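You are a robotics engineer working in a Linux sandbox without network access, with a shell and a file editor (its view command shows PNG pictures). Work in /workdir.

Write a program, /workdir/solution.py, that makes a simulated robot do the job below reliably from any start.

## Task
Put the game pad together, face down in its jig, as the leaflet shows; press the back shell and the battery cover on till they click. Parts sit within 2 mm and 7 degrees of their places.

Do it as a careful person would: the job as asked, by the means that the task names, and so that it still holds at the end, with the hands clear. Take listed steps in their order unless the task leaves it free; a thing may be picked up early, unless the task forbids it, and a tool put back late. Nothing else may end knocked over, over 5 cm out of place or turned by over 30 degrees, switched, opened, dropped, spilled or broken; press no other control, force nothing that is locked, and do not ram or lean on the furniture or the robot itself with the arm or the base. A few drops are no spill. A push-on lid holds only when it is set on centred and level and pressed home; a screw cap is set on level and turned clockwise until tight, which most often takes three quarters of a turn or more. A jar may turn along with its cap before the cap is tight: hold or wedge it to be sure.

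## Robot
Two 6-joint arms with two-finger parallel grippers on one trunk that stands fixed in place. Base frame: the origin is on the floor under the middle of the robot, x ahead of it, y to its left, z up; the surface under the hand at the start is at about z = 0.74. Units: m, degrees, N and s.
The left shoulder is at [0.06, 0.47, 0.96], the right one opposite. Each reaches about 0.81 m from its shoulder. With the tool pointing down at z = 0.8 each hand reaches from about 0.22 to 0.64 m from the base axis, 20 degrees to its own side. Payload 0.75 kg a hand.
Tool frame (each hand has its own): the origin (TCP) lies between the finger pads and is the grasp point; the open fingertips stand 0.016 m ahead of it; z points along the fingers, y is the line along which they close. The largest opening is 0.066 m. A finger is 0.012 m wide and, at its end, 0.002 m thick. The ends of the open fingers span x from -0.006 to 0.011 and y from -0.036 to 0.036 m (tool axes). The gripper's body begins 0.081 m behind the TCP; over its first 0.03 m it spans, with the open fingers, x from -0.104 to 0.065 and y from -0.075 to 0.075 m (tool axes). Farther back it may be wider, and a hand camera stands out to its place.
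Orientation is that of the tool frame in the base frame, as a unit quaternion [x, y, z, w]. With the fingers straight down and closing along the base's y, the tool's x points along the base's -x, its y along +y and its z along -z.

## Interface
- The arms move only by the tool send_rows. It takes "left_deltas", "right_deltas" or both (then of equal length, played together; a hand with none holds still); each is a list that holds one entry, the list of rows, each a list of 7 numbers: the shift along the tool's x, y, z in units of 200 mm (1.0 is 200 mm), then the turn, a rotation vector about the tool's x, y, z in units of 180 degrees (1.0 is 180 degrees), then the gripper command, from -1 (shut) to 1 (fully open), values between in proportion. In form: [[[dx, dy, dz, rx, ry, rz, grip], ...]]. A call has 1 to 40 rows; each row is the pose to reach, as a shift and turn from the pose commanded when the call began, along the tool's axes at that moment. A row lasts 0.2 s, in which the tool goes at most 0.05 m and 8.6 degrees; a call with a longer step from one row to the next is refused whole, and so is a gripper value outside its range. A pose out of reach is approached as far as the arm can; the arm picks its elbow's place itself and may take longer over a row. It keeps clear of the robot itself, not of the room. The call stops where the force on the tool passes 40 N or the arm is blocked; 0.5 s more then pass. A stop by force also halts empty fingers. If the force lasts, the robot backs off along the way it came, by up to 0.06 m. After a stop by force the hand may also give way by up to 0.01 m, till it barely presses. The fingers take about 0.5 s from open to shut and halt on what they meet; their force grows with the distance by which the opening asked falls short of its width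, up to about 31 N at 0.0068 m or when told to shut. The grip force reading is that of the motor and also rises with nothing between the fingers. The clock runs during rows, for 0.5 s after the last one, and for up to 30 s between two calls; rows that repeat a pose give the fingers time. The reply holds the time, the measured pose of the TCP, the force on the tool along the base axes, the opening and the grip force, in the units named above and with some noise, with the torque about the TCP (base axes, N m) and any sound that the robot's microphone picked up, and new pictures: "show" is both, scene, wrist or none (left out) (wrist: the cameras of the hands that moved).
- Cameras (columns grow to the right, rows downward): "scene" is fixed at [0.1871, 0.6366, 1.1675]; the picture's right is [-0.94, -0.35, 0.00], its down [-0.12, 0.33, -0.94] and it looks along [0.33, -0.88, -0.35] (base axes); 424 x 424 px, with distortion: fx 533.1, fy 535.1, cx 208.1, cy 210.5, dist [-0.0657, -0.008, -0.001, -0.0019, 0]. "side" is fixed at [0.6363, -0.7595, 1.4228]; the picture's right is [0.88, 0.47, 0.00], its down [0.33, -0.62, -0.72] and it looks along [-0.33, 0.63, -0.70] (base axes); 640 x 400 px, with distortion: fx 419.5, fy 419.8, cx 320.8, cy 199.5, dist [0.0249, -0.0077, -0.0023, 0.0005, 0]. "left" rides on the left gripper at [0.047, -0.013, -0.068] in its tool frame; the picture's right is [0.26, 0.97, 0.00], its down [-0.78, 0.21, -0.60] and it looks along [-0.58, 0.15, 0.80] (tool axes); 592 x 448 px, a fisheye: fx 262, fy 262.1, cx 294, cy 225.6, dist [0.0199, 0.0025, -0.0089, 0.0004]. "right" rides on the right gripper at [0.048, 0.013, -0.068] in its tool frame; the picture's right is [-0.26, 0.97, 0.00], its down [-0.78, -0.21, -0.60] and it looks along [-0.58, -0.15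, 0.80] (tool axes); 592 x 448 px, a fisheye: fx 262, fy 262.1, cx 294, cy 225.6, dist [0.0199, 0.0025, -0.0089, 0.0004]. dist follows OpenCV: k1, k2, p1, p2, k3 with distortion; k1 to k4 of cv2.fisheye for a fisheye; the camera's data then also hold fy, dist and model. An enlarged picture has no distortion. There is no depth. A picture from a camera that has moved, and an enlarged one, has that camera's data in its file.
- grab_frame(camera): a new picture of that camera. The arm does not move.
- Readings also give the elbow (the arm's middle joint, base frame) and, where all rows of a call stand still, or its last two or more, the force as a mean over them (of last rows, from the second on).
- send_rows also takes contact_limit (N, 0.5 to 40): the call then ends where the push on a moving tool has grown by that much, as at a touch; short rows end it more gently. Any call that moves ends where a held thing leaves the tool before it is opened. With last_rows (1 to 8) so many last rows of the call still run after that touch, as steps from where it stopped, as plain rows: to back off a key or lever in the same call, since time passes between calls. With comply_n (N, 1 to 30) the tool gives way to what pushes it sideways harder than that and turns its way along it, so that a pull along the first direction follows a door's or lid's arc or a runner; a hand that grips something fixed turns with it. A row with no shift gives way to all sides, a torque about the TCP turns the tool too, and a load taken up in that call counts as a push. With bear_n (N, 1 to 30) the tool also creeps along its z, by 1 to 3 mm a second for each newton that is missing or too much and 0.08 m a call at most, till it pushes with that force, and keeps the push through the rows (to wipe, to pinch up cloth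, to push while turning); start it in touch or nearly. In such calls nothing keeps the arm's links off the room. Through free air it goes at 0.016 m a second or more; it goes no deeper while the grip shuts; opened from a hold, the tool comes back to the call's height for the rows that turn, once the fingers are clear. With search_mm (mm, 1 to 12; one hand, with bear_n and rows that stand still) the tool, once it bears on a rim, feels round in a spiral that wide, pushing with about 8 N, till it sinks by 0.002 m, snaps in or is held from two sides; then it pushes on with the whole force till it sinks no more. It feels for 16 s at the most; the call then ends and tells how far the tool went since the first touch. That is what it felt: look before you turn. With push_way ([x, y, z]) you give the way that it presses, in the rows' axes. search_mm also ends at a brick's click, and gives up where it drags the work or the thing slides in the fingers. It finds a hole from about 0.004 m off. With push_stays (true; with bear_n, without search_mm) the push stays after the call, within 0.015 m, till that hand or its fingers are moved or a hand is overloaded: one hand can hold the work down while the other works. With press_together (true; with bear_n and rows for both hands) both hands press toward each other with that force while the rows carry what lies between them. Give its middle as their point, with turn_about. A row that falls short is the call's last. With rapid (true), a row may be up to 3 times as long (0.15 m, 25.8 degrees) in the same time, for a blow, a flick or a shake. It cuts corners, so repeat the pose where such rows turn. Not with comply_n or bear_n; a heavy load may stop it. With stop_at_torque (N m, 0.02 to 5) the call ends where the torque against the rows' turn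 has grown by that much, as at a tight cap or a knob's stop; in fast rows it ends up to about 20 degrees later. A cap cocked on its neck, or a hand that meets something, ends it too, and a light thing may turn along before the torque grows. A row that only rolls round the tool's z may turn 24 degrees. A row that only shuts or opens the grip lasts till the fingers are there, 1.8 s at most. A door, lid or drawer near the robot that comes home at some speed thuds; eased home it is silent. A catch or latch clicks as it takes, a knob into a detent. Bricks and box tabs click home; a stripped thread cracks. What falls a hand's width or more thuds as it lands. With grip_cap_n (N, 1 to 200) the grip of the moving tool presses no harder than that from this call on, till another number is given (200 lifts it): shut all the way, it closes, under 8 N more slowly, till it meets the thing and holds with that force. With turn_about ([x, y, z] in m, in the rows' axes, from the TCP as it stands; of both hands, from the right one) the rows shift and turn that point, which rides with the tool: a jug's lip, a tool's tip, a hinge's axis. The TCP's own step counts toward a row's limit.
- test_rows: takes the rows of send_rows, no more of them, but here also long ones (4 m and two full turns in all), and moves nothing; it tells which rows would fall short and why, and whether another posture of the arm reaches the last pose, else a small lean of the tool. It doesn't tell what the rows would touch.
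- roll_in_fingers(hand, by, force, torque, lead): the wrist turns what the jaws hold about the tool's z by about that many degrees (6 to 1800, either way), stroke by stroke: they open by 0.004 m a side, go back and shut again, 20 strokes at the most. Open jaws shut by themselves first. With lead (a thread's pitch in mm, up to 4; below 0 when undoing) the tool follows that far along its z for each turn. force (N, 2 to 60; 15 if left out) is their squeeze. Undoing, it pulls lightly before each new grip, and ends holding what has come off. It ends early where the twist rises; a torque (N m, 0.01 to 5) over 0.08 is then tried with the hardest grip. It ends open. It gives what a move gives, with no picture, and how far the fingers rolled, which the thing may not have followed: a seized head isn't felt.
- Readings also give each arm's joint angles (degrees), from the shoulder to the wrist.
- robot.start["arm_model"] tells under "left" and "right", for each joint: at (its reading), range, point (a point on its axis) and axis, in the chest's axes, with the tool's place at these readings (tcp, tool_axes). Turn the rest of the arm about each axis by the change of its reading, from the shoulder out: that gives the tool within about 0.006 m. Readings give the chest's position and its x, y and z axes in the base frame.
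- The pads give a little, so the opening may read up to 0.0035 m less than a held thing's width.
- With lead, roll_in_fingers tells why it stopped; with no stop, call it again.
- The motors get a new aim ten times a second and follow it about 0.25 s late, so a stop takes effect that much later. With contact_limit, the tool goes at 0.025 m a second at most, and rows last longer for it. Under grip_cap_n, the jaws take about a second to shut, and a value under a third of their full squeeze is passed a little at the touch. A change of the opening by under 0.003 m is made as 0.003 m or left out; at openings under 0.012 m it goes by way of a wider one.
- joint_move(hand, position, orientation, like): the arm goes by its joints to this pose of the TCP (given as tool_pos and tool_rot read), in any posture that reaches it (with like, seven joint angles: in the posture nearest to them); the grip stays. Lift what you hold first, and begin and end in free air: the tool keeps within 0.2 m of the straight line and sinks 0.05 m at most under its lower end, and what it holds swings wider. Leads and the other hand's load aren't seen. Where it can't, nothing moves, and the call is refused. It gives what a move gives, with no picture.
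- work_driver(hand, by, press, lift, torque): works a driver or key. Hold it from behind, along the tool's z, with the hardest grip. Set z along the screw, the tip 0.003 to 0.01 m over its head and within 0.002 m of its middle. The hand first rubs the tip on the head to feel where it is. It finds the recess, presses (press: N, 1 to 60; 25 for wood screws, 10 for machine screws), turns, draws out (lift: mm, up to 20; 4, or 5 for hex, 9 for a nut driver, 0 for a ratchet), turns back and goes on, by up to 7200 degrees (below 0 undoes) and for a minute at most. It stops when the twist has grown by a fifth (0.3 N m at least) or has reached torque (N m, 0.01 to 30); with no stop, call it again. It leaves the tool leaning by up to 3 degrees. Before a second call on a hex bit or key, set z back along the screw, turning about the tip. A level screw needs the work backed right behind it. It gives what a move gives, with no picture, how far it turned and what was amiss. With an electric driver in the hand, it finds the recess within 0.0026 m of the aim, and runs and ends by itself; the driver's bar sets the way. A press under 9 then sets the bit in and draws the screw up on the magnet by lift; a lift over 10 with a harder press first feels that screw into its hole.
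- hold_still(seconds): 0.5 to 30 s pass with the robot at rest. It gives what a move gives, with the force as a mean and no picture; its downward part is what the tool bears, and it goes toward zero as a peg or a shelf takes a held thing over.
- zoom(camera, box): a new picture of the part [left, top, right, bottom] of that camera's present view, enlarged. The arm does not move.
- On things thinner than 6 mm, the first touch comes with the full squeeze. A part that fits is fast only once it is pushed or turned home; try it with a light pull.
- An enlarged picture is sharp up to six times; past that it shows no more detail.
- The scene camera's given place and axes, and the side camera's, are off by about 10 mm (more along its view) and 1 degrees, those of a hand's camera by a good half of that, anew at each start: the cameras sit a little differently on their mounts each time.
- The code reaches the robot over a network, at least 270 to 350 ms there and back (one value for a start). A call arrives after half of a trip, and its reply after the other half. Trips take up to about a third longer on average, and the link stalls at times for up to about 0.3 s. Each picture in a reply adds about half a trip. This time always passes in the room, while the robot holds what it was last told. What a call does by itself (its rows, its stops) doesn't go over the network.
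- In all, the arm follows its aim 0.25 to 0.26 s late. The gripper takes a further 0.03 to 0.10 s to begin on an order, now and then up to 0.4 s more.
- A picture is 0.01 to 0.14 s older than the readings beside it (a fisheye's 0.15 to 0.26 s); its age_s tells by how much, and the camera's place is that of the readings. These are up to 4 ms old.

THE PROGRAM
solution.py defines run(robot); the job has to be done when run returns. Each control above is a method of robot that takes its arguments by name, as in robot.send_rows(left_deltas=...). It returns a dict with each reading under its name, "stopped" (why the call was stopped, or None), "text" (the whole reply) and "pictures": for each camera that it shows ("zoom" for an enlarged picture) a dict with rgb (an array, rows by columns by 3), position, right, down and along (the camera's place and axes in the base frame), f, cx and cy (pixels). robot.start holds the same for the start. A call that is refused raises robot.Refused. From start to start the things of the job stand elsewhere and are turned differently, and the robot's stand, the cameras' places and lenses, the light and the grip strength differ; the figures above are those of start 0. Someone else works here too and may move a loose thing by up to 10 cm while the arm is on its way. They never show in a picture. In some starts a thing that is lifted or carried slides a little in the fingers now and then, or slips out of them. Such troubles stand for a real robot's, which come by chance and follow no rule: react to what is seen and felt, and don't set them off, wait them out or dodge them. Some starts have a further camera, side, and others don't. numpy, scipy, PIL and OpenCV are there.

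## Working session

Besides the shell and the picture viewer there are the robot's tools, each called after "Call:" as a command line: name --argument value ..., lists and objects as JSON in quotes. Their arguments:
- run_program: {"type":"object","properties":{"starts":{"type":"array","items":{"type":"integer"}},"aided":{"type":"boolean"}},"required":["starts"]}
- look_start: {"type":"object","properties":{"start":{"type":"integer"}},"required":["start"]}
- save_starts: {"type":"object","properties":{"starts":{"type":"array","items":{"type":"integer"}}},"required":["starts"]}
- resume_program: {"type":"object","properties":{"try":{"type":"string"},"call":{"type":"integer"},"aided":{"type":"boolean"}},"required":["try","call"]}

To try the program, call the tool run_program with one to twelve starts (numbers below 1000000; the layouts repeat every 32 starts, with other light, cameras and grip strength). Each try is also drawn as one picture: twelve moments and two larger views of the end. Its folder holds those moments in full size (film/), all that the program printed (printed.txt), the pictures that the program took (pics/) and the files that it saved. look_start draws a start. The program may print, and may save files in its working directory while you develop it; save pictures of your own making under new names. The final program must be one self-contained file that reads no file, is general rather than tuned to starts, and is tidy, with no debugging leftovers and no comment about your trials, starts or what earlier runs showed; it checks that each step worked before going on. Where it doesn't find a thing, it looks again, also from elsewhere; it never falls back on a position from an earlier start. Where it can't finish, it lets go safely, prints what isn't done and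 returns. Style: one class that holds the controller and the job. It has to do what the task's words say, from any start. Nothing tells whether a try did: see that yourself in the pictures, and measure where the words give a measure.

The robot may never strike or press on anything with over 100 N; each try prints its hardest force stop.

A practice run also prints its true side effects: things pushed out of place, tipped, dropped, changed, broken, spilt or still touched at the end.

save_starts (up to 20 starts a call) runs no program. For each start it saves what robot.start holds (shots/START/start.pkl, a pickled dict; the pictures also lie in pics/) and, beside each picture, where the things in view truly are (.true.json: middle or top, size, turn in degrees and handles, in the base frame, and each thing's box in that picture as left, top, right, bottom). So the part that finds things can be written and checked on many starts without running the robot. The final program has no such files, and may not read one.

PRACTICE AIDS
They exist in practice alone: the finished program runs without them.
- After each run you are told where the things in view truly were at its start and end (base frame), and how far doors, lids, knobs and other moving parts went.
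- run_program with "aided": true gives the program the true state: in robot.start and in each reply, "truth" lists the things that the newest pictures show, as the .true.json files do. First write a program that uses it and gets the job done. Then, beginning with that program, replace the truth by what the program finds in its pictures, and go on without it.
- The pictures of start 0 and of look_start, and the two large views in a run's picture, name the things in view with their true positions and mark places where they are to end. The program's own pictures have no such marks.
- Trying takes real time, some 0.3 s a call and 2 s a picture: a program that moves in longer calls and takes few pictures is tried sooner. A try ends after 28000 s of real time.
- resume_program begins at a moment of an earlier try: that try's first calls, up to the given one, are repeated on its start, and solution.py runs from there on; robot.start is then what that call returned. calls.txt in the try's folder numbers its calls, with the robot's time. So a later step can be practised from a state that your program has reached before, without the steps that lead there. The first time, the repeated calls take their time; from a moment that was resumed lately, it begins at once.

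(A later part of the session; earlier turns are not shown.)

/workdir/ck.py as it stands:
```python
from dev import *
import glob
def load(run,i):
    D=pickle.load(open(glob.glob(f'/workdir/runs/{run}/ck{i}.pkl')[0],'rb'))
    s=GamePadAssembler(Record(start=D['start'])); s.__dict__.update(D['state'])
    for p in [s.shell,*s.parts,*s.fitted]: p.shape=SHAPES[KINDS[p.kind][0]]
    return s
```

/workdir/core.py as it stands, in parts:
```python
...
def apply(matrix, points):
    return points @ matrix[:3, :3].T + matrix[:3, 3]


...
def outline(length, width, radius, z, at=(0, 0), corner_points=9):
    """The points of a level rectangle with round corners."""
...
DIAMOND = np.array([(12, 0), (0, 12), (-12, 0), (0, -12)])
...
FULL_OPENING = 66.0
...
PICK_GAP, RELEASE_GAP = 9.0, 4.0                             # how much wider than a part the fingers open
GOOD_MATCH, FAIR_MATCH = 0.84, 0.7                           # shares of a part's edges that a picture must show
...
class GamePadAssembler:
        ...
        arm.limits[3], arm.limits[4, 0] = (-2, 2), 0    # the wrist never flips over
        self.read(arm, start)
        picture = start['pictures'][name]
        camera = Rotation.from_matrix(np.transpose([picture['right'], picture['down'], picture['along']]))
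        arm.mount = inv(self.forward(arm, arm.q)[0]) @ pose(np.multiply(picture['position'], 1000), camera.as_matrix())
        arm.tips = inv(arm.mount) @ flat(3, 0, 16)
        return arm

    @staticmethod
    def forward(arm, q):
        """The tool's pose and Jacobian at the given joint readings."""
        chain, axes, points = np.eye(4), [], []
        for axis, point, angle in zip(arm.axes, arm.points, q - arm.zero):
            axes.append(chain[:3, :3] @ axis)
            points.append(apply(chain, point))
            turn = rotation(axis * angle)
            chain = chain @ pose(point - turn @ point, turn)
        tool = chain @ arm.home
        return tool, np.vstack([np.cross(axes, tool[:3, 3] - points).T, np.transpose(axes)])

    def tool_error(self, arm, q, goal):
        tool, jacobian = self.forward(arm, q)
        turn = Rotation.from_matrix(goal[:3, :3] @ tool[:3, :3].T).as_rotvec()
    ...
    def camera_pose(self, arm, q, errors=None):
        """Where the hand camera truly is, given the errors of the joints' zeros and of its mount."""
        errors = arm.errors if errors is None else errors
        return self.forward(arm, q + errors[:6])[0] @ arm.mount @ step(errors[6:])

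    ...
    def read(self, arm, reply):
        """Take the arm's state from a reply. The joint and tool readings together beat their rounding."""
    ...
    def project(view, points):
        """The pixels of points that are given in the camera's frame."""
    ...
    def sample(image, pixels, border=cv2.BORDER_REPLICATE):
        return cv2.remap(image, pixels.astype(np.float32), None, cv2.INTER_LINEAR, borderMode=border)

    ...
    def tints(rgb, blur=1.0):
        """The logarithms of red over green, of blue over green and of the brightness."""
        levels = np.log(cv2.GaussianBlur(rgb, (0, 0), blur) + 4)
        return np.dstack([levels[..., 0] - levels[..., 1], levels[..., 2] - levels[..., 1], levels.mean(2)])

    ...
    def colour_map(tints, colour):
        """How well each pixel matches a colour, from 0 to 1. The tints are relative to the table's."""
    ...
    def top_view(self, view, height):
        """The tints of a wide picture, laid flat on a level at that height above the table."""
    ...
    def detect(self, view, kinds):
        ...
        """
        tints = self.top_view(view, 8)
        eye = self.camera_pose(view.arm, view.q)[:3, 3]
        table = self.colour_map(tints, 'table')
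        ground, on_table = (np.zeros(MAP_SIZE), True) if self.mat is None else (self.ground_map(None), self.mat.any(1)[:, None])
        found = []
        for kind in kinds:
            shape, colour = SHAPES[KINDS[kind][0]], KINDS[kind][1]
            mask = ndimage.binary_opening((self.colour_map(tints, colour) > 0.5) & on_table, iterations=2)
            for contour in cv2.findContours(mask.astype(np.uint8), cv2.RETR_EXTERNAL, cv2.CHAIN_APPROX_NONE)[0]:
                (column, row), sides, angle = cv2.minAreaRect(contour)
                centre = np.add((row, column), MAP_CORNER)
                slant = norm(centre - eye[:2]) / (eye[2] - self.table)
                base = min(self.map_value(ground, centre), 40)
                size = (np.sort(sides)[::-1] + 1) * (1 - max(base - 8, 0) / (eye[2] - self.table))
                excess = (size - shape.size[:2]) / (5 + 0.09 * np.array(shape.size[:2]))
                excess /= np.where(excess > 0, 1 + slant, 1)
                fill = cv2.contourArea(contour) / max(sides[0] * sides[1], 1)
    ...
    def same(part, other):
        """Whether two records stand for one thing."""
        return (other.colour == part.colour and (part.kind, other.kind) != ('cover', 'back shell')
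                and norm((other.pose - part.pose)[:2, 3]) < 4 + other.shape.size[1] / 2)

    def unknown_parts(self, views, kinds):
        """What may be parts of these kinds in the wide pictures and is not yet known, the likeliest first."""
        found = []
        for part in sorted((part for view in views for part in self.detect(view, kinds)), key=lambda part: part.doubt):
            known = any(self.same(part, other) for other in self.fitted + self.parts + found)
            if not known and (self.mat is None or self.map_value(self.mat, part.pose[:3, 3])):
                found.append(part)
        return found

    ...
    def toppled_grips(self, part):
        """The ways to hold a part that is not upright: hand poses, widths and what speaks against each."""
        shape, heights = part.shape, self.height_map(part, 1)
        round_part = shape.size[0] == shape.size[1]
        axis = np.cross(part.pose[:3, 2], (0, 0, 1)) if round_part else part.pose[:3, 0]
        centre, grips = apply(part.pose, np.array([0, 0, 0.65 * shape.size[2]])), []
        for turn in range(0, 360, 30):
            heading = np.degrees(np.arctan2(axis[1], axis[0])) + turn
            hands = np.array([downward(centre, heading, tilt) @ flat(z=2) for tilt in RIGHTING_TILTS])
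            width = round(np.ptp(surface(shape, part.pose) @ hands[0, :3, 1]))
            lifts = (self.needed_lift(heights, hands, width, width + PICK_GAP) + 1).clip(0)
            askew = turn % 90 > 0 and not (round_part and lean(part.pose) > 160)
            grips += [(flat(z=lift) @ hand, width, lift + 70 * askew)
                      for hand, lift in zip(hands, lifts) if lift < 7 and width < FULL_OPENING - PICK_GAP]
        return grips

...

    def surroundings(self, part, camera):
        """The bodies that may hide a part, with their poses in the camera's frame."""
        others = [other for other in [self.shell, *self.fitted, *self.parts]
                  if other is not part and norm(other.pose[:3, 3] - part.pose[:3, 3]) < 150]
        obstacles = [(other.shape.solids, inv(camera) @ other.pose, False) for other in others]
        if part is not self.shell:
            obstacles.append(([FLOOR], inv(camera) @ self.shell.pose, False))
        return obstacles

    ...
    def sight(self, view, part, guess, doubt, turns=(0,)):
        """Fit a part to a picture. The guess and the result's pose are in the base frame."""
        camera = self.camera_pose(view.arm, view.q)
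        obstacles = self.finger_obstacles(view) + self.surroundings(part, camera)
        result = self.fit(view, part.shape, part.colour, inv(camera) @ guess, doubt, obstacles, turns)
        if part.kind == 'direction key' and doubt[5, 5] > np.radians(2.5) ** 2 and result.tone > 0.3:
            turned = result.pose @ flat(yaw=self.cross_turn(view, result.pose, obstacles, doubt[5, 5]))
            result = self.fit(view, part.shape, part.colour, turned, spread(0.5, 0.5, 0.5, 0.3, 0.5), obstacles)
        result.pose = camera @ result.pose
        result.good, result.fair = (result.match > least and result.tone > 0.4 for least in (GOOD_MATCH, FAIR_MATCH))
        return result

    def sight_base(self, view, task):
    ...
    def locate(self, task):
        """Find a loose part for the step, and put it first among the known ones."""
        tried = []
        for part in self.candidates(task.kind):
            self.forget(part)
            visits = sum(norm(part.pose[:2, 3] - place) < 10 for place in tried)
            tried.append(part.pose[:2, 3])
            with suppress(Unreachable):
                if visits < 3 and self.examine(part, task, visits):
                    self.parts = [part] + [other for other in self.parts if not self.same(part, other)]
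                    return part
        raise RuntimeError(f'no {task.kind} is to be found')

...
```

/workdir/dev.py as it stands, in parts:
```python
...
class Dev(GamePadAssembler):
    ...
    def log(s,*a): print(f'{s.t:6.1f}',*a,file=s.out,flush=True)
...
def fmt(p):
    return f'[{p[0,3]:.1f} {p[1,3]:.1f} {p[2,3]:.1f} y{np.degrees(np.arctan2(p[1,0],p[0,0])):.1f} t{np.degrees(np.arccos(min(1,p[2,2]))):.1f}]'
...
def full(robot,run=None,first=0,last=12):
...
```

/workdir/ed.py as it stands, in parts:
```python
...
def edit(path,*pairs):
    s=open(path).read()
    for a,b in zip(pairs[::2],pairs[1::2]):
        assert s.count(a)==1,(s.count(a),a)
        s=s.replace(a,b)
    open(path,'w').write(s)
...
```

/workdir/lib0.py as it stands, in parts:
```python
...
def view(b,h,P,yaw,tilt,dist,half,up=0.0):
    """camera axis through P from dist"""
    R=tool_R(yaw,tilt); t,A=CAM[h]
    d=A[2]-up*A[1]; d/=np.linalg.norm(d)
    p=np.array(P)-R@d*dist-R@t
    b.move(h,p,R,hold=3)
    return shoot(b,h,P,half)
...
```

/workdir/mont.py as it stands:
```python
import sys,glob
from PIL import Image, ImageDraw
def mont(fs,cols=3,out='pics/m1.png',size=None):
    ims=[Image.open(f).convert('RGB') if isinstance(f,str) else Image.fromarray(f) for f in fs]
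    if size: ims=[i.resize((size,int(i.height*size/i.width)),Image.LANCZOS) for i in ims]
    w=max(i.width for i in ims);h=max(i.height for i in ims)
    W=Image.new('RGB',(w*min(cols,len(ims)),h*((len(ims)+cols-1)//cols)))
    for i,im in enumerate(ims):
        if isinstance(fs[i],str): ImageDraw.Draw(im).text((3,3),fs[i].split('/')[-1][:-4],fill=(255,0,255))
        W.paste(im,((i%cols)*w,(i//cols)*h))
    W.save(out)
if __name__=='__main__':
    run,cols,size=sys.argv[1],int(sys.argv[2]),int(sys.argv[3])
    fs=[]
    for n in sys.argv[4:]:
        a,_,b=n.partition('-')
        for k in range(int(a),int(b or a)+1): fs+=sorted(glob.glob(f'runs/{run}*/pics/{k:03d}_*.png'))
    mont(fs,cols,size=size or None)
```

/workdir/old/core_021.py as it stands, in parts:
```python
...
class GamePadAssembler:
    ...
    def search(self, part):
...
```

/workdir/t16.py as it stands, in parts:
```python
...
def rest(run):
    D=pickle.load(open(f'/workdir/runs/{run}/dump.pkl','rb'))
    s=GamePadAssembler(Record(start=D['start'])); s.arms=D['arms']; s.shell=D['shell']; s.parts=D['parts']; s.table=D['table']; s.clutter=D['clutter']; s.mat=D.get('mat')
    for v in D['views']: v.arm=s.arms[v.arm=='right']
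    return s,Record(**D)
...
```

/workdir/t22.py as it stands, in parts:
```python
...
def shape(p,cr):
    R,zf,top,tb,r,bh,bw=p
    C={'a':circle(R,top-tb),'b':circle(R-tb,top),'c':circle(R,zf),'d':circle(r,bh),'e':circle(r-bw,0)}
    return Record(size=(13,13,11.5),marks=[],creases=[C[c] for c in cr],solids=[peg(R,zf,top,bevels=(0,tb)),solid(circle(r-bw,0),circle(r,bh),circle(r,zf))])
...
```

```bash
cd /workdir && cat dev.py && cat t16.py && cat lc.sh sm.sh && cat plain.py sab.py && ls runs | tail -14
```

```text
import sys,pickle,time,os
sys.path.insert(0,'/workdir')
from core import *
import core
np.set_printoptions(linewidth=200,suppress=True,precision=2)
def overlay(s,view,shape,placed,obstacles,txt=''):
    im=(255*(view.rgb/255.)**.75).astype(np.uint8).copy()
    P,uv,n,ty=s.visible_edges(view,shape,placed,obstacles)
    for u in uv: cv2.circle(im,tuple((u*16).astype(int).tolist()),12,(255,0,0),-1,cv2.LINE_AA,4)
    cv2.putText(im,txt,(4,585),0,.55,(255,0,255),2)
    return im
class Dev(GamePadAssembler):
    def __init__(s,robot):
        s.out=open('log.txt','w'); s.nfit=0; s.fits=[]; s.t=0; os.makedirs('f',exist_ok=True); s.views=[]; s.npic=0
        super().__init__(robot)
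    def log(s,*a): print(f'{s.t:6.1f}',*a,file=s.out,flush=True)
    def read(s,arm,reply): s.t=reply['time_s']; s.reply=reply; super().read(arm,reply)
    def photograph(s,arm,points=None):
        v=super().photograph(arm,points); v.n=s.npic; s.npic+=1
        s.views.append(Record(arm=arm.name,q=v.q,opening=v.opening,lens=v.lens,n=v.n)); return v
    def send(s,arm,aims,**o):
        r=super().send(arm,aims,**o)
        if r['stopped']: s.log('STOP',r['stopped'])
        if 'bear_n' in o: s.log('BEAR',o['bear_n'],r[arm.name+'_ft_force'],r.get(arm.name+'_mean force'),s.hand_pose(arm)[:3,3],'aim',arm.aim[:3,3]-s.forward(arm,arm.q)[0][:3,3])
        snd=[l for l in r['text'].split('\n') if not l.startswith(('left','right','chest','time_s','stops so far')) and l.strip()]
        if snd: s.log('TEXT',snd)
        return r
    def move(s,arm,*w,**k):
        r=super().move(arm,*w,**k); h=s.hand_pose(arm); d=difference(w[-1],h)
        s.log('  mv',arm.name[0],w[-1][:3,3].round(0),'err',h[:3,3]-w[-1][:3,3],np.degrees(d[3:]),'F',r[arm.name+'_ft_force'],'rch',int(s.reach(arm,h)))
        return r
    def fit(s,view,shape,colour,guess,cov,obstacles=(),turns=(0,)):
        r=super().fit(view,shape,colour,guess,cov,obstacles,turns); d=difference(guess,r.pose)
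        name=([k for k,v in SHAPES.items() if v is shape]+['fingers'])[0]
        s.log(f'fit{s.nfit} v{view.n}',name,f'm{r.match:.2f} t{r.tone:.2f}','d',d[:3],np.degrees(d[3:]))
        cv2.imwrite(f'f/{s.nfit:03d}.jpg',overlay(s,view,shape,r.pose,obstacles,f'{s.nfit} {name} m{r.match:.2f} t{r.tone:.2f}')[...,::-1])
        s.fits.append(Record(n=view.n,name=name,colour=colour,guess=guess,cov=cov,obstacles=obstacles,turns=turns,r=r,camera=s.camera_pose(view.arm,view.q))); s.nfit+=1
        return r
    def solve_calibration(s):
        super().solve_calibration()
        res=np.array([difference(s.shell.pose,s.camera_pose(a,q)@x) for a,q,x in s.sightings]); res[:,3:]*=57.3
        s.log('cal',s.shell.pose[:3,3],'rms',np.sqrt((res**2).mean(0)))
    def dump(s):
        st={k:v for k,v in s.robot.start.items()}
        pickle.dump(dict(start=st,arms=s.arms,views=s.views,fits=s.fits,shell=s.shell,parts=s.parts,table=s.table,clutter=s.clutter,mat=s.mat,extra=getattr(s,'extra',None)),open('dump.pkl','wb'))
def restore(run):
    import glob
    D=pickle.load(open(glob.glob(f'/workdir/runs/{run}*/dump.pkl')[0],'rb'))
    s=GamePadAssembler(Record(start=D['start'])); s.arms=D['arms']; s.shell=D['shell']; s.parts=D['parts']; s.table=D['table']; s.clutter=D['clutter']; s.mat=D.get('mat')
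    for v in D['views']: v.arm=s.arms[v.arm=='right']; v.rgb=v.lens['rgb'].astype(np.float32)
    return s,Record(**D)
def fmt(p):
    return f'[{p[0,3]:.1f} {p[1,3]:.1f} {p[2,3]:.1f} y{np.degrees(np.arctan2(p[1,0],p[0,0])):.1f} t{np.degrees(np.arccos(min(1,p[2,2]))):.1f}]'
def _plan(s,part,task):
    t=time.time(); p=GamePadAssembler.plan(s,part,task)
    if p is None: s.log('PLAN none',part.kind,fmt(part.pose)); return p
    h=p.grip.hand
    s.log('PLAN',part.kind,fmt(part.pose),p.arm.name,f'c{p.cost:.1f} w{p.grip.width} l{p.grip.level} tilt{180-lean(h):.0f} off',h[:2,3].round(0),'spare '+fmt(p.spare) if p.spare is not None else ''); return p
Dev.plan=_plan
def _wrap(name,show):
    def f(s,*a,**k):
        r=getattr(GamePadAssembler,name)(s,*a,**k); s.log(name.upper(),*show(s,r,*a)); return r
    setattr(Dev,name,f)
DEG=np.array([1,1,1,57.3,57.3,57.3])
def _held(s,arm,part,margin=5):
    h0=arm.held; r=GamePadAssembler.sight_held(s,arm,part,margin)
    s.log('HELD',r is not None,round(arm.opening,1),'chg',difference(np.eye(4),arm.held@inv(h0))*DEG,fmt(inv(s.shell.pose)@part.pose)); return r
Dev.sight_held=_held
def _creep(s,arm,goal,point,joints,touching=False,stir=0,drift=(0,0)):
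    r=GamePadAssembler.creep(s,arm,goal,point,joints,touching,stir,drift); h=s.hand_pose(arm)
    s.log('PROBE' if touching else '  cr',len(joints),apply(h@inv(goal),point)-point,np.degrees(difference(goal,h)[3:]),f'stir{stir} {np.array(drift)}' if stir else ''); return r
Dev.creep=_creep
_wrap('seating',lambda s,r,*a:(False,) if r is None else (True,difference(np.eye(4),r)*DEG))
_wrap('set_grip',lambda s,r,arm,o:(o,'->',arm.opening,s.reply[arm.name+'_grip_force']))
_wrap('insert',lambda s,r,*a:(r is not None,))
_wrap('best_seat',lambda s,r,*a:(None if r is None else fmt(r),))
_wrap('pick_up',lambda s,r,*a:(r,))
_wrap('examine',lambda s,r,p,*t:(r,fmt(p.pose)))
_wrap('search_pose',lambda s,r,*a:(r.good,fmt(r.pose),round(r.match,2),round(r.support)))
_wrap('unknown_parts',lambda s,r,*a:[p.kind[:8]+str(p.pose[:3,3].round().astype(int))+f'{p.doubt:.1f}' for p in r if p.doubt<3 or len(a[1])==1])
_wrap('lay_down',lambda s,r,*a:())
_wrap('press',lambda s,r,*a:(r.name,a[1]))
class Calls:
    def __init__(s,robot,n=0): s.r=robot; s.n=n; s.start=robot.start; s.Refused=robot.Refused
    def __getattr__(s,k):
        f=getattr(s.r,k)
        def g(**a): s.n+=1; return f(**a)
        return g
STATE=['arms','table','shell','parts','fitted','sightings','clutter','mat','busy']
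def checkpoint(s,i):
    pickle.dump(dict(start=s.robot.start,n=s.robot.n,state={k:getattr(s,k) for k in STATE}),open(f'ck{i}.pkl','wb'))
    s.log('=====',i,STEPS[i].kind if i<len(STEPS) else 'end','call',s.robot.n)
def resumed(robot,run,i):
    import glob
    D=pickle.load(open(glob.glob(f'/workdir/runs/{run}*/ck{i}.pkl')[0],'rb'))
    r=Calls(robot,D['n']); r.start=D['start']; s=Dev(r); s.__dict__.update(D['state']); s.t=robot.start['time_s']
    for p in [s.shell,*s.parts,*s.fitted]: p.shape=SHAPES[KINDS[p.kind][0]]
    return s
def full(robot,run=None,first=0,last=12):
    s=resumed(robot,run,first) if run else Dev(Calls(robot))
    try:
        if not run:
            s.prepare()
            if LEAF: leaflet(s)
        for i in range(first,last):
            checkpoint(s,i); s.install(STEPS[i])
        checkpoint(s,last)
        print('done',s.t)
    except RuntimeError as e: print('FAILED',e,s.t)
    else:
        for a in s.arms: s.withdraw(a)
    finally: s.dump()

LEAF=False
def leaflet(s):
    arm=s.arms[1]; c=s.shell.pose[:3,3]
    s.travel(arm,downward(c+(30,-20,190),0,45),130)
    P=c+np.array([(x,y,z) for y in (-220,180) for x,z in ((185,0),(300,230))])
    v=s.photograph(arm,P); cv2.imwrite('leaf.jpg',v.lens['rgb'][...,::-1])
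    P=c+np.array([(x,y,z) for y in (-220,-20) for x,z in ((185,0),(250,130))])
    v=s.photograph(arm,P); cv2.imwrite('leaf2.jpg',v.lens['rgb'][...,::-1])
    P=c+np.array([(x,y,z) for y in (-20,180) for x,z in ((185,0),(250,130))])
    v=s.photograph(arm,P); cv2.imwrite('leaf3.jpg',v.lens['rgb'][...,::-1])

def sabotage(plan):
    """plan: {step index: (share of the way, tilt change, height)}; drops the part once on its way to the seat."""
    done=set()
    def insert(s,arm,part,task):
        i=len(s.fitted)
        if i in plan and i not in done:
            done.add(i); where,tilt,height=plan[i]
            h=s.hand_pose(arm); seat=s.best_seat(arm,part,task)
            g=s.base_of(task).pose@seat@inv(arm.held)
            if where is not None: h=g.copy(); h[:2,3]=apply(s.shell.pose,np.array([*where,0.]))[:2]
            h[2,3]=s.table+height
            if tilt is not None:
                az,turn=s.bearings(arm,h); h=downward(h[:3,3],np.degrees(az+turn),tilt)
            s.travel(arm,h); arm.grip=min(66,arm.width+12); s.send(arm,[arm.aim]*4); s.set_grip(arm,0); s.log('TEXT dropped',part.kind)
            part.pose=s.hand_pose(arm)@arm.held; part.pose=flat(*part.pose[:3,3],np.degrees(np.arctan2(*part.pose[1::-1,0])))
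            return None
        r=GamePadAssembler.insert(s,arm,part,task); s.log('INSERT',r is not None); return r
    Dev.insert=insert

def slip(plan):
    """plan: {step: (share of the carry, extra opening)}; lets the part go while it is carried to the seat."""
    done=set()
    def insert(s,arm,part,task):
        i=len(s.fitted)
        if i in plan and i not in done:
            done.add(i); share,extra=plan[i]; seat=s.best_seat(arm,part,task)
            goal=flat(z=task.entry+7)@s.base_of(task).pose@seat@inv(arm.held)
            move=s.move
            def partial(arm,*w,**k):
                s.move=move; n=max(1,int(round((len(w)-3)*share))); move(arm,*w[:n])
                arm.grip=min(66,arm.width+extra); move(arm,*w[n:n+4],pace=10); s.set_grip(arm,0); s.log('TEXT dropped',part.kind,fmt(inv(s.shell.pose)@s.hand_pose(arm)@arm.held))
            s.move=partial; s.carry(arm,part,goal); del s.move
            part.pose=s.hand_pose(arm)@arm.held
            return None
        r=GamePadAssembler.insert(s,arm,part,task); s.log('INSERT',r is not None); return r
    Dev.insert=insert
from dev import *
from mont import mont
import glob
def rest(run):
    D=pickle.load(open(f'/workdir/runs/{run}/dump.pkl','rb'))
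    s=GamePadAssembler(Record(start=D['start'])); s.arms=D['arms']; s.shell=D['shell']; s.parts=D['parts']; s.table=D['table']; s.clutter=D['clutter']; s.mat=D.get('mat')
    for v in D['views']: v.arm=s.arms[v.arm=='right']
    return s,Record(**D)
if __name__=='__main__':
    cases=[]
    for r in sorted(glob.glob('runs/034*')):
        r=os.path.basename(r); s,D=rest(r); best={}
        for i,f in enumerate(D.fits):
            if f.name in('button','strip','key') and (f.n not in best or f.r.support>best[f.n][1].r.support) and f.r.tone>0.4: best[f.n]=(i,f)
        for n,(i,f) in best.items():
            L=lean(f.r.pose)
            if L>25 and f.r.match>0.6:
                cases.append((r,i,f,D.views[n],L))

    pickle.dump(cases,open('toppled.pkl','wb'))
    print(len(cases), Counter((c[0][4:],c[2].name,int(round(c[4],-1))) for c in cases))
# lc.sh RUN STEP : recovery log of one step
sed -n "/===== $2 /,/===== $(($2+1)) /p" runs/$1/log.txt | grep -E "TEXT|PLAN|EXAMINE|SEARCH|UNKNOWN|PICK_UP|INSERT|LAY_DOWN|PRESS|SEATING|HELD False" | grep -v "stops so far" | sed -E 's/(orange|cream) b(utton)?//g; s/direction key|directio|start strip|start st|back shell|cover|rubber//g; s/ off \[[^]]*\]//; s/chg \[[^]]*\]//; s/SEARCH_POSE/SP/; s/UNKNOWN_PARTS/UP/; s/EXAMINE/EX/; s/False/F/; s/True/T/; s/([0-9][0-9]|t[0-9]|y-?[0-9]|\[-?[0-9]| -?[1-9])\.[0-9]+/\1/g' | awk '{t=$1;$1=""} {printf "%s;",substr($0,1,95)}' | tr -s ' ' | sed -E 's/( UP;)+/ UP;/g' | cut -c1-${3:-1100}; echo
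for r in runs/$1*; do echo -n "#### $r $(tail -1 $r/printed.txt | cut -c1-100)"; sed -n '/=====/,$p' $r/log.txt | grep -v "stops so far: ., the hardest at .. N'.$" | grep -E "=====|False|TEXT|PRESS|SEARCH_POSE|spare|none|None|SEATING|PROBE" | awk '/=====/{printf " |%s ",substr($4,1,4);r=0;next} /PROBE.*stir/{printf "s";next} /PROBE/{printf "p";next} /heard: snap/{printf "*";next} /PRESS/{printf ($4=="None"?"t":"P");next} /spare/{if(!r)printf "R";r=1;next} /SEATING True/{printf ".";next} {printf " <%s>",substr($0,1,70)}' | tr -s ' '; echo; done
import sys
sys.path.insert(0,'/workdir')
from dev import *
def run(robot):
    full(robot)
import sys
sys.path.insert(0,'/workdir')
from dev import *
def run(robot):
    k=int(abs(robot.start['left_tool_pos'][1])*10000+abs(robot.start['right_tool_pos'][0])*10000)
    rng=np.random.default_rng(k+1)
    plan={}
    for i in rng.choice([0,1,2,3,4,5],3,replace=False).tolist()+rng.choice([6,7,8,10],1).tolist()+[9,11]:
        plan[i]=(rng.choice([rng.uniform(0.2,0.8),rng.uniform(0.8,1.0)]),rng.uniform(2,12))
    print({i:np.round(v,2).tolist() for i,v in sorted(plan.items())})
    slip(plan)
    full(robot)
035_start73
035_start74
035_start76
035_start79
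036_start102
036_start103
036_start104
036_start106
036_start107
036_start109
036_start111
036_start96
036_start97
036_start99
```

```bash
cd /workdir && cp core.py old/core_036.py && cat > t29.py <<'E'
from t16 import *
# darkness of the rubber's dots in accepted fits
for r in sorted(glob.glob('runs/035*'))[:6]+['runs/036_start104']:
    r=os.path.basename(r); s,D=rest(r); out=[]
    best={}
    for i,f in enumerate(D.fits):
        if f.name=='rubber' and f.r.match>0.7 and (f.n not in best or f.r.support>best[f.n].r.support): best[f.n]=f
    for n,f in best.items():
        v=D.views[n]; rgb=v.lens['rgb'].astype(np.float32); L=s.tints(rgb,1.5)[...,2]
        P=inv(f.camera)@f.r.pose
        dots=s.sample(L,s.project(v,apply(P,np.c_[DIAMOND,np.full(4,3.25)]))[None])[0]
        mid=s.sample(L,s.project(v,apply(P,np.array([(x,y,2.5) for x in(-10,10) for y in (-10,10)])))[None])[0]
        out.append(f'{np.median(mid)-np.median(dots):.2f}')
    print(r,' '.join(out))
E
python t29.py; sh lc.sh 036_start97 0 1500
```

```text
035_start3 1.45 1.39 1.27 1.45 1.55 1.57 1.58 1.34 1.34 1.39 1.50 1.41 1.33 1.35 1.46 1.50 1.48 1.34 1.34 1.36
035_start33 1.59 1.51 1.57 1.54 1.51 1.47 1.43 1.50 1.54 1.52 1.40 1.52 1.54 1.28 1.41 1.39 1.39 1.51 1.52 1.66
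035_start39 1.46 1.63 1.60 1.33 1.34 1.34 1.52 1.46 1.49 1.54 1.46 1.44 1.38 1.54 1.52 1.52 1.53
035_start40 1.69 1.75 1.64 1.41 1.41 1.42 1.71 1.63 1.78 1.41 1.58 1.57 1.61 1.40 1.37 1.44
035_start64 1.58 1.66 1.67 1.48 1.37 1.40 1.47 1.37 1.36 1.29 1.47 1.45 1.42 1.32 1.31 1.34 1.36
035_start66 1.56 1.64 1.59 1.36 1.37 1.36 1.42 1.47 1.53 1.65 1.48 1.42 1.41 1.31 1.33 1.31
036_start104 1.65 1.59 1.56 1.39 1.37 1.34 1.62 1.60 1.68 1.35 1.53 1.50 1.52 0.05 -0.02 -0.02 -0.02 -0.05 -0.04 -0.07
 PLAN [463 0.1 740 y-71 t0] right c5.1 w31 l7.3 tilt35; EX T [463 1 740 y-113 t0]; PLAN [463 1 740 y-113 t0] right c4.8 w31 l7.3 tilt35; PICK_UP T; TEXT dropped [-41 -0.1 23 y0 t0]; PLAN [569 -59 756 y-90 t0] right c5.3 w31 l7.3 tilt35; SP F [564 -62 768 y-81 t70] 0.56 32; EX F [569 -59 756 y-90 t0]; UP; UP [ 438 -403 780]4.7; PLAN [438 -402 780 y-63 t0] right c6.8 w31 l7.3 tilt30; SP F [438 -402 751 y-64 t178] 0.31 -125; EX F [438 -402 780 y-63 t0]; UP; UP [ 557 -255 751]6.4; PLAN [557 -255 750 y29 t0] right c5.1 w31 l7.3 tilt35; SP F [557 -255 745 y-61 t19] 0.3 -110; EX F [557 -255 750 y29 t0]; UP [ 429 -400 780]5.2; SP F [429 -400 740 y-64 t2] 0.33 -89; EX F [428 -399 780 y-63 t0]; UP [ 444 -410 780]5.3; SP F [442 -400 755 y-169 t56] 0.35 -83; EX F [444 -409 780 y10 t0]; UP;
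```

```bash
cd /workdir && cat > t30.py <<'E'
from t16 import *
s,D=rest('036_start97')
ims=[]
wide=[v for v in D.views if v.lens.get('model')=='fisheye'][8:]
print(len(wide), fmt(s.shell.pose))
for v in wide[::max(1,len(wide)//12)][:12]:
    v.rgb=v.lens['rgb'].astype(np.float32)
    cells = np.moveaxis(np.indices(MAP_SIZE), 0, 2) + MAP_CORNER
    pts = apply(inv(s.camera_pose(v.arm, v.q)), np.dstack([cells, np.full(MAP_SIZE, s.table + 8)]))
    rgb=s.sample(v.rgb,s.project(v,pts),cv2.BORDER_CONSTANT)
    m=s.colour_map(s.top_view(v,8),'dark')
    r0,c0=np.array([523,-30])-MAP_CORNER
    a=rgb[r0-60:r0+80,c0-80:c0+60]; b=np.dstack([m*255]*3)[r0-60:r0+80,c0-80:c0+60]
    ims.append(cv2.resize(np.hstack([a,b]).astype(np.uint8),None,fx=1.3,fy=1.3))
while len(ims)%3: ims.append(ims[0]*0)
cv2.imwrite('pics/m1.png',np.vstack([np.hstack(ims[i:i+3]) for i in range(0,len(ims),3)])[...,::-1])
E
python t30.py
```

```text
27 [569.8 -101.2 740.3 y-90.2 t0.0]
```

View /workdir/pics/m1.png

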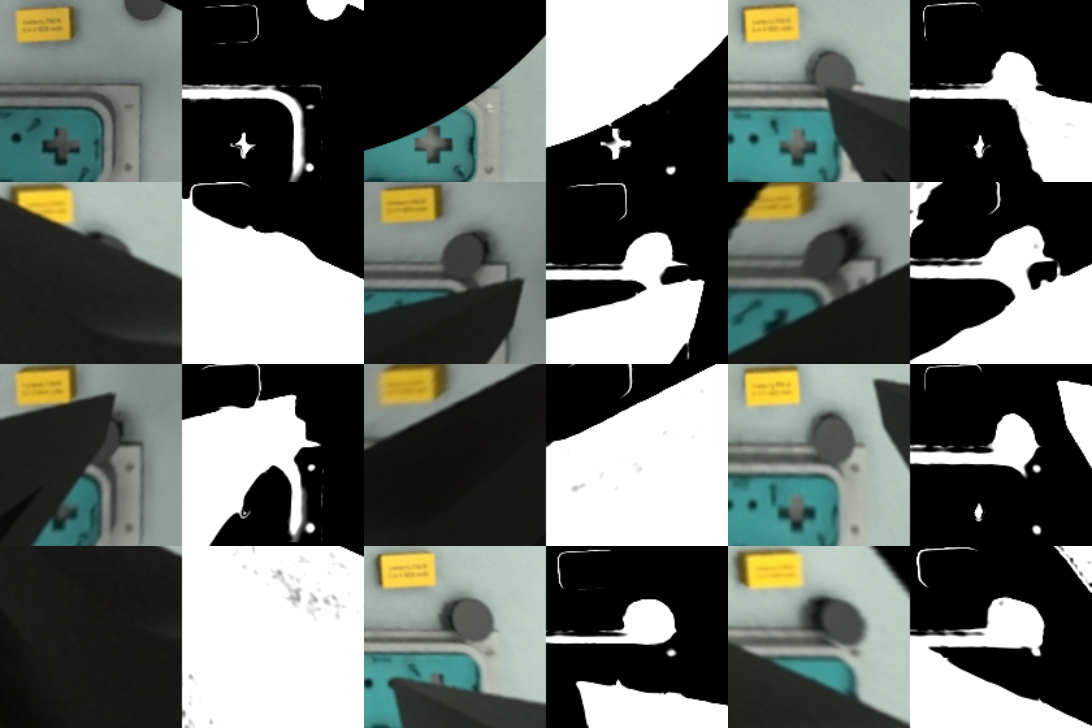

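```bash
cd /workdir && cat > t31.py <<'E'
import glob,re,collections,numpy as np
T=collections.defaultdict(list)
for r in sorted(glob.glob('runs/035*')):
    last=None; kind=None
    for l in open(r+'/log.txt'):
        if '=====' in l: kind=' '.join(l.split()[3:-2])
        m=re.search(r'fit\d+ v\d+ (.*) m([\d.]+) t([\d.]+)',l)
        if m and kind and float(m[2])>0.84 and m[1]!='front shell' and (m[1]!='back shell' or kind=='back shell'): T[kind].append((float(m[2]),float(m[3])))
for k,v in T.items():
    v=np.array(v); print(k,len(v),'match',np.percentile(v[:,0],[2,10,50]).round(2),'tone',np.percentile(v[:,1],[0,2,10,50]).round(2))
E
python t31.py; for r in 103 106 107; do sh lc.sh 036_start$r 11 1300; done
```

```text
direction key 122 match [0.85 0.86 0.96] tone [0.2  0.47 0.63 1.  ]
start strip 91 match [0.88 0.93 0.99] tone [0.15 0.19 0.71 0.99]
orange button 188 match [0.86 0.9  0.98] tone [0.64 0.84 1.   1.  ]
cream button 289 match [0.85 0.87 0.95] tone [0.49 0.54 0.76 1.  ]
rubber 226 match [0.9  0.94 0.99] tone [0.47 0.5  0.54 0.73]
board 103 match [0.9  0.91 0.95] tone [0.6  0.84 0.87 0.96]
back shell 117 match [0.85 0.87 0.93] tone [0.99 1.   1.   1.  ]
battery 116 match [0.87 0.91 0.98] tone [0.6  0.68 0.71 1.  ]
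cover 122 match [0.89 0.93 0.98] tone [1. 1. 1. 1.]
 PLAN [526 -193 740 y87 t0] right c2.4 w50 l5 tilt25; EX T [529 -194 740 y88 t0]; PLAN [529 -194 740 y88 t0] right c2.3 w50 l5 tilt25; PICK_UP T; TEXT dropped [1 1 48 y180 t0]; PLAN [478 -56 782 y89 t0] right c2.6 w34 l5 tilt25; SP F [480 -47 784 y-90 t0] 0.69 113; EX F [478 -56 782 y89 t0]; UP; UP [479 38 773]6.0; PLAN [478 38 773 y-39 t0] right c4.5 w50 l5 tilt35; SP F [475 49 772 y-132 t77] 0.36 -84; EX F [478 38 773 y-39 t0];

 PLAN [385 71 739 y-35 t0] right c2.8 w50 l5 tilt30; EX T [383 73 739 y-34 t0]; PLAN [383 73 739 y-34 t0] right c2.9 w50 l5 tilt30; PICK_UP T; TEXT dropped [-19 -10 56 y5 t0]; PLAN none [468 -76 772 y-83 t0]; SP F [472 -89 784 y-89 t1] 0.75 132; EX F [468 -76 772 y-83 t0]; UP; UP [629 43 780]6.2; PLAN none [628 42 779 y-88 t0]; SP F [637 38 768 y82 t85] 0.61 66; EX F [628 42 779 y-88 t0];

 PLAN [348 -138 741 y-71 t0] right c5.7 w34 l5 tilt35; EX T [348 -137 740 y-71 t0]; PLAN [348 -137 740 y-71 t0] right c5.7 w34 l5 tilt35; PICK_UP T; TEXT dropped [0 -1 44 y0 t0]; PLAN [472 2 783 y-89 t0] left c5.5 w34 l5 tilt35; SP F [477 3 795 y-89 t178] 0.73 226; SP T [466 -9 779 y-179 t4] 0.85 182; EX T [466 -9 779 y-179 t4]; PLAN [466 -9 779 y-179 t4] right c5.8 w34 l5 tilt35; PICK_UP F; PLAN [466 -9 779 y-179 t4] right c5.8 w34 l5 tilt35; SP F [450 -9 776 y89 t30] 0.78 143; SP T [435 -13 789 y-87 t61] 0.84 332; EX T [435 -13 789 y-87 t61]; PLAN [435 -13 789 y-87 t61] right c41 w26 lNone tilt69 spare [284 -95 769 y-150 t78]; PICK_UP F; SP T [428 -18 776 y-88 t64] 0.84 331; EX T [428 -18 776 y-88 t64]; PLAN [428 -18 776 y-88 t64] right c42 w25 lNone tilt69 spare [304 -174 769 y-150 t80]; PICK_UP F; SP F [431 -19 778 y90 t120] 0.91 398; EX F [428 -18 776 y-88 t64]; UP [387 -2 741]0.9; PLAN [386 -1 741 y-82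 t0] left c4.8 w34 l5 tilt30; EX T [386 -1 741 y-82 t0]; PLAN [386 -1 741 y-82 t0] left c4.8 w34 l5 tilt30; PICK_UP T; INSERT F; LAY_DOWN; PLAN [390 -20 741 y-75 t0] left c4.8 w34 l5 tilt30; EX T [388 -19 741 y-75 t0]; PLAN [388 -19 741 y-75 t0] left c4.7 w34 l5 tilt30; PICK_UP T; INSERT F; LAY_DOWN; PLAN [390 -20 741 y-90 t0] left c4.7 w34 l5 tilt35; EX T [391 -20 741 y-88 t1
```

```bash
cd /workdir && sed -n '/===== 11 /,$p' runs/036_start107/log.txt | grep -vE "  mv|  cr|^ *[0-9.]+ fit|UNKNOWN" | awk '/UP/||1' | sed -n '22,48p' | cut -c1-170; tail -3 runs/036_start107/printed.txt; ls runs/036_start107
```

```text
1270.3 PICK_UP False
1276.1 SEARCH_POSE True [428.5 -18.6 776.6 y-88.1 t64.4] 0.84 331
1276.1 EXAMINE True [428.5 -18.6 776.6 y-88.1 t64.4]
1276.1 PLAN cover [428.5 -18.6 776.6 y-88.1 t64.4] right c42.0 w25 lNone tilt69 off [-1.  2.] spare [304.8 -174.9 769.5 y-150.0 t80.4]
1286.7 PICK_UP False
1292.1 SEARCH_POSE False [431.2 -19.7 778.9 y90.6 t120.1] 0.91 398
1292.1 EXAMINE False [428.5 -18.6 776.6 y-88.1 t64.4]
1307.2 PLAN cover [386.6 -1.9 741.1 y-82.9 t0.0] left c4.8 w34 l5 tilt30 off [3. 0.] 
1318.7 EXAMINE True [386.3 -1.5 741.6 y-82.7 t0.8]
1318.7 PLAN cover [386.3 -1.5 741.6 y-82.7 t0.8] left c4.8 w34 l5 tilt30 off [3. 0.] 
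1328.8 SET_GRIP 0 -> 33.7 9.6
1331.0 HELD True 33.7 chg [ 1.52 -0.18  0.43  0.47  1.58  0.01] [3.4 -87.8 14.8 y6.2 t2.3]
1331.0 PICK_UP True
1331.0 BEST_SEAT [0.0 0.0 13.7 y0.0 t0.0]
1336.1 HELD True 33.7 chg [-0.21  0.09 -0.41 -0.45 -0.92 -0.21] [-1.2 -1.4 44.3 y0.4 t0.7]
1356.7 PROBE 4 [ 1.77 -2.47  7.75] [-0.85 -1.27  0.25] 
1358.5 HELD True 33.7 chg [ 0.18  0.35  0.32 -0.86  3.49 -0.55] [-0.4 1.2 42.6 y1.0 t3.6]
1387.2 PROBE 4 [ 0.22 -0.42  4.45] [ 0.03  0.85 -0.36] stir2.5 [ 2.3  -3.21]
1389.2 HELD True 33.7 chg [-1.67  0.15 -2.52 -0.76  1.08 -0.07] [-1.6 -1.3 42.7 y0.0 t1.8]
1418.3 PROBE 4 [-0.26 -0.15  2.33] [ 0.15  0.66 -0.35] stir4 [ 2.45 -3.5 ]
1420.5 HELD True 34.0 chg [-1.98  0.71 -1.3  -1.22 -6.38 -0.18] [-0.0 -0.5 39.1 y0.8 t5.8]
1436.5 PROBE 4 [-0.32  0.59  2.04] [ 0.21  0.21 -0.42] stir4 [ 2.27 -3.61]
1438.6 HELD True 34.0 chg [-1.7  -0.31 -4.7  -0.59  1.27  0.98] [-2.7 -0.6 42.4 y-0.8 t2.1]
1438.6 BEST_SEAT None
1438.6 INSERT False
1446.3 HELD True 34.0 chg [ 0.38 -0.49 -0.74  0.29  0.41  0.53] [21.0 -84.8 5.7 y13.5 t0.7]
1453.9 LAY_DOWN
{2: [0.93, 6.08], 4: [0.37, 8.49], 5: [0.77, 9.07], 9: [0.33, 3.89], 10: [0.21, 3.27], 11: [0.9, 8.19]}
FAILED the cover cannot be brought into its place 2018.1
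calls.txt
ck0.pkl
ck1.pkl
ck10.pkl
ck11.pkl
ck2.pkl
ck3.pkl
ck4.pkl
ck5.pkl
ck6.pkl
ck7.pkl
ck8.pkl
ck9.pkl
dump.pkl
f
film
film.png
log.txt
pics
printed.txt
solution.py
```

```bash
cd /workdir && cat ed.py | head -30 && cat > e2.py <<'E'
from ed import *
edit('core.py',
"""            mask = ndimage.binary_opening((self.colour_map(tints, colour) > 0.5) & on_table, iterations=2)
""","""            mask = (self.colour_map(tints, colour) > 0.5) & on_table
            mask = ndimage.binary_opening(mask, iterations=6 if kind == 'direction key' else 2)
""")
edit('core.py',
"""                      for hand, lift in zip(hands, lifts) if lift < 7 and width < FULL_OPENING - PICK_GAP]
""","""                      for hand, lift in zip(hands, lifts) if lift < 7 and 0.6 * shape.size[0] < width < FULL_OPENING - PICK_GAP]
""")
edit('core.py',
"""        result.pose = camera @ result.pose
        result.good, result.fair = (result.match > least and result.tone > 0.4 for least in (GOOD_MATCH, FAIR_MATCH))
        return result
""","""        coloured = result.tone > (0.65 if part.colour == 'teal' else 0.4)
        likely = coloured and (part.kind != 'rubber' or self.shows_dots(view, result.pose))
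        result.good, result.fair = (likely and result.match > least for least in (GOOD_MATCH, FAIR_MATCH))
        result.pose = camera @ result.pose
        return result
""")
edit('core.py',
"""    def surroundings(self, part, camera):
""","""    def shows_dots(self, view, placed):
        \"\"\"Whether a rubber has its black dots up.\"\"\"
        spots = np.array([np.c_[DIAMOND, np.full(4, 3.25)], outline(20, 20, 0, 2.5, corner_points=1)])
        dots, between = self.sample(self.tints(view.rgb)[..., 2], self.project(view, apply(placed, spots)))
        return between.max() - np.median(dots) > 0.6

    def surroundings(self, part, camera):
""")
edit('core.py',
"""                    self.parts = [part] + [other for other in self.parts if not self.same(part, other)]
""","""                    self.parts = [part] + [other for other in self.parts if not self.overlap(part, other)]
""")
edit('core.py',
"""    def unknown_parts(self, views, kinds):
""","""    @staticmethod
    def overlap(part, other):
        \"\"\"Whether two records claim the same room.\"\"\"
        return norm((other.pose - part.pose)[:2, 3]) < (part.shape.size[1] + other.shape.size[1]) / 2

    def unknown_parts(self, views, kinds):
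""")
E
python e2.py && grep -n "self.same(" core.py && cat smoke.py | head -40
```

```text
import sys
def edit(path,*pairs):
    s=open(path).read()
    for a,b in zip(pairs[::2],pairs[1::2]):
        assert s.count(a)==1,(s.count(a),a)
        s=s.replace(a,b)
    open(path,'w').write(s)
def method(path,name,new):
    import re
    s=open(path).read()
    m=re.search(r'(    @staticmethod\n)?    def '+name+r'\(.*?(?=\n\n    (def |@|# --)|\n\n\n|\Z)',s,re.S)
    assert m,name
    s=s[:m.start()]+new.strip('\n')+s[m.end():]
    s=s.replace('\n\n\n\n    ','\n\n    ')
    open(path,'w').write(s.rstrip('\n')+'\n')
788:            known = any(self.same(part, other) for other in self.fitted + self.parts + found)
"""runs the logic against a dummy that replays a checkpoint with canned pictures, to catch crashes"""
from t16 import *
from ck import load
S,D=rest('035_start70')
for i in (0,2,9):
    s=load('035_start70',i); task=STEPS[i]
    f=[f for f in D.fits if f.name==KINDS[task.kind][0]][0]; v=D.views[f.n]; v.rgb=v.lens['rgb'].astype(np.float32)
    s.travel=lambda *a,**k:None; s.photograph=lambda *a:v
    part=[p for p in s.parts if p.kind==task.kind][0]
    print(s.examine(part,task,0),fmt(part.pose)); part.pose=flat(30,0,0)@part.pose; print(s.examine(part,task,1),fmt(part.pose))
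```

```bash
cd /workdir && python smoke.py && cat ck.py && cat > t32.py <<'E'
from t16 import *
from ck import load
import re
ims=[]
for r in ('036_start103','036_start106','036_start107'):
    S,D=rest(r); L=open(f'runs/{r}/log.txt').read(); L=L[L.index('dropped cover'):]
    n=int(re.search(r'fit\d+ v(\d+) cover',L)[1]); print(r,n)
    for k in (n,n+1):
        cv2.imwrite(f'pics/c_{r}_{k}.png',D.views[k].lens['rgb'][...,::-1]); ims.append(f'pics/c_{r}_{k}.png')
mont(ims[::2]+ims[1::2],3,size=380)
E
python t32.py
```

```text
True [343.3 38.1 739.6 y-112.5 t0.1]
False [373.3 38.1 739.6 y-112.5 t0.1]
True [290.4 -107.7 740.1 y-44.4 t0.2]
False [320.4 -107.7 740.1 y-44.4 t0.2]
True [489.6 -282.7 739.5 y-28.3 t0.0]
False [519.6 -282.7 739.5 y-28.3 t0.0]
from dev import *
import glob
def load(run,i):
    D=pickle.load(open(glob.glob(f'/workdir/runs/{run}/ck{i}.pkl')[0],'rb'))
    s=GamePadAssembler(Record(start=D['start'])); s.__dict__.update(D['state'])
    for p in [s.shell,*s.parts,*s.fitted]: p.shape=SHAPES[KINDS[p.kind][0]]
    return s
036_start103 156
036_start106 159
036_start107 134
```

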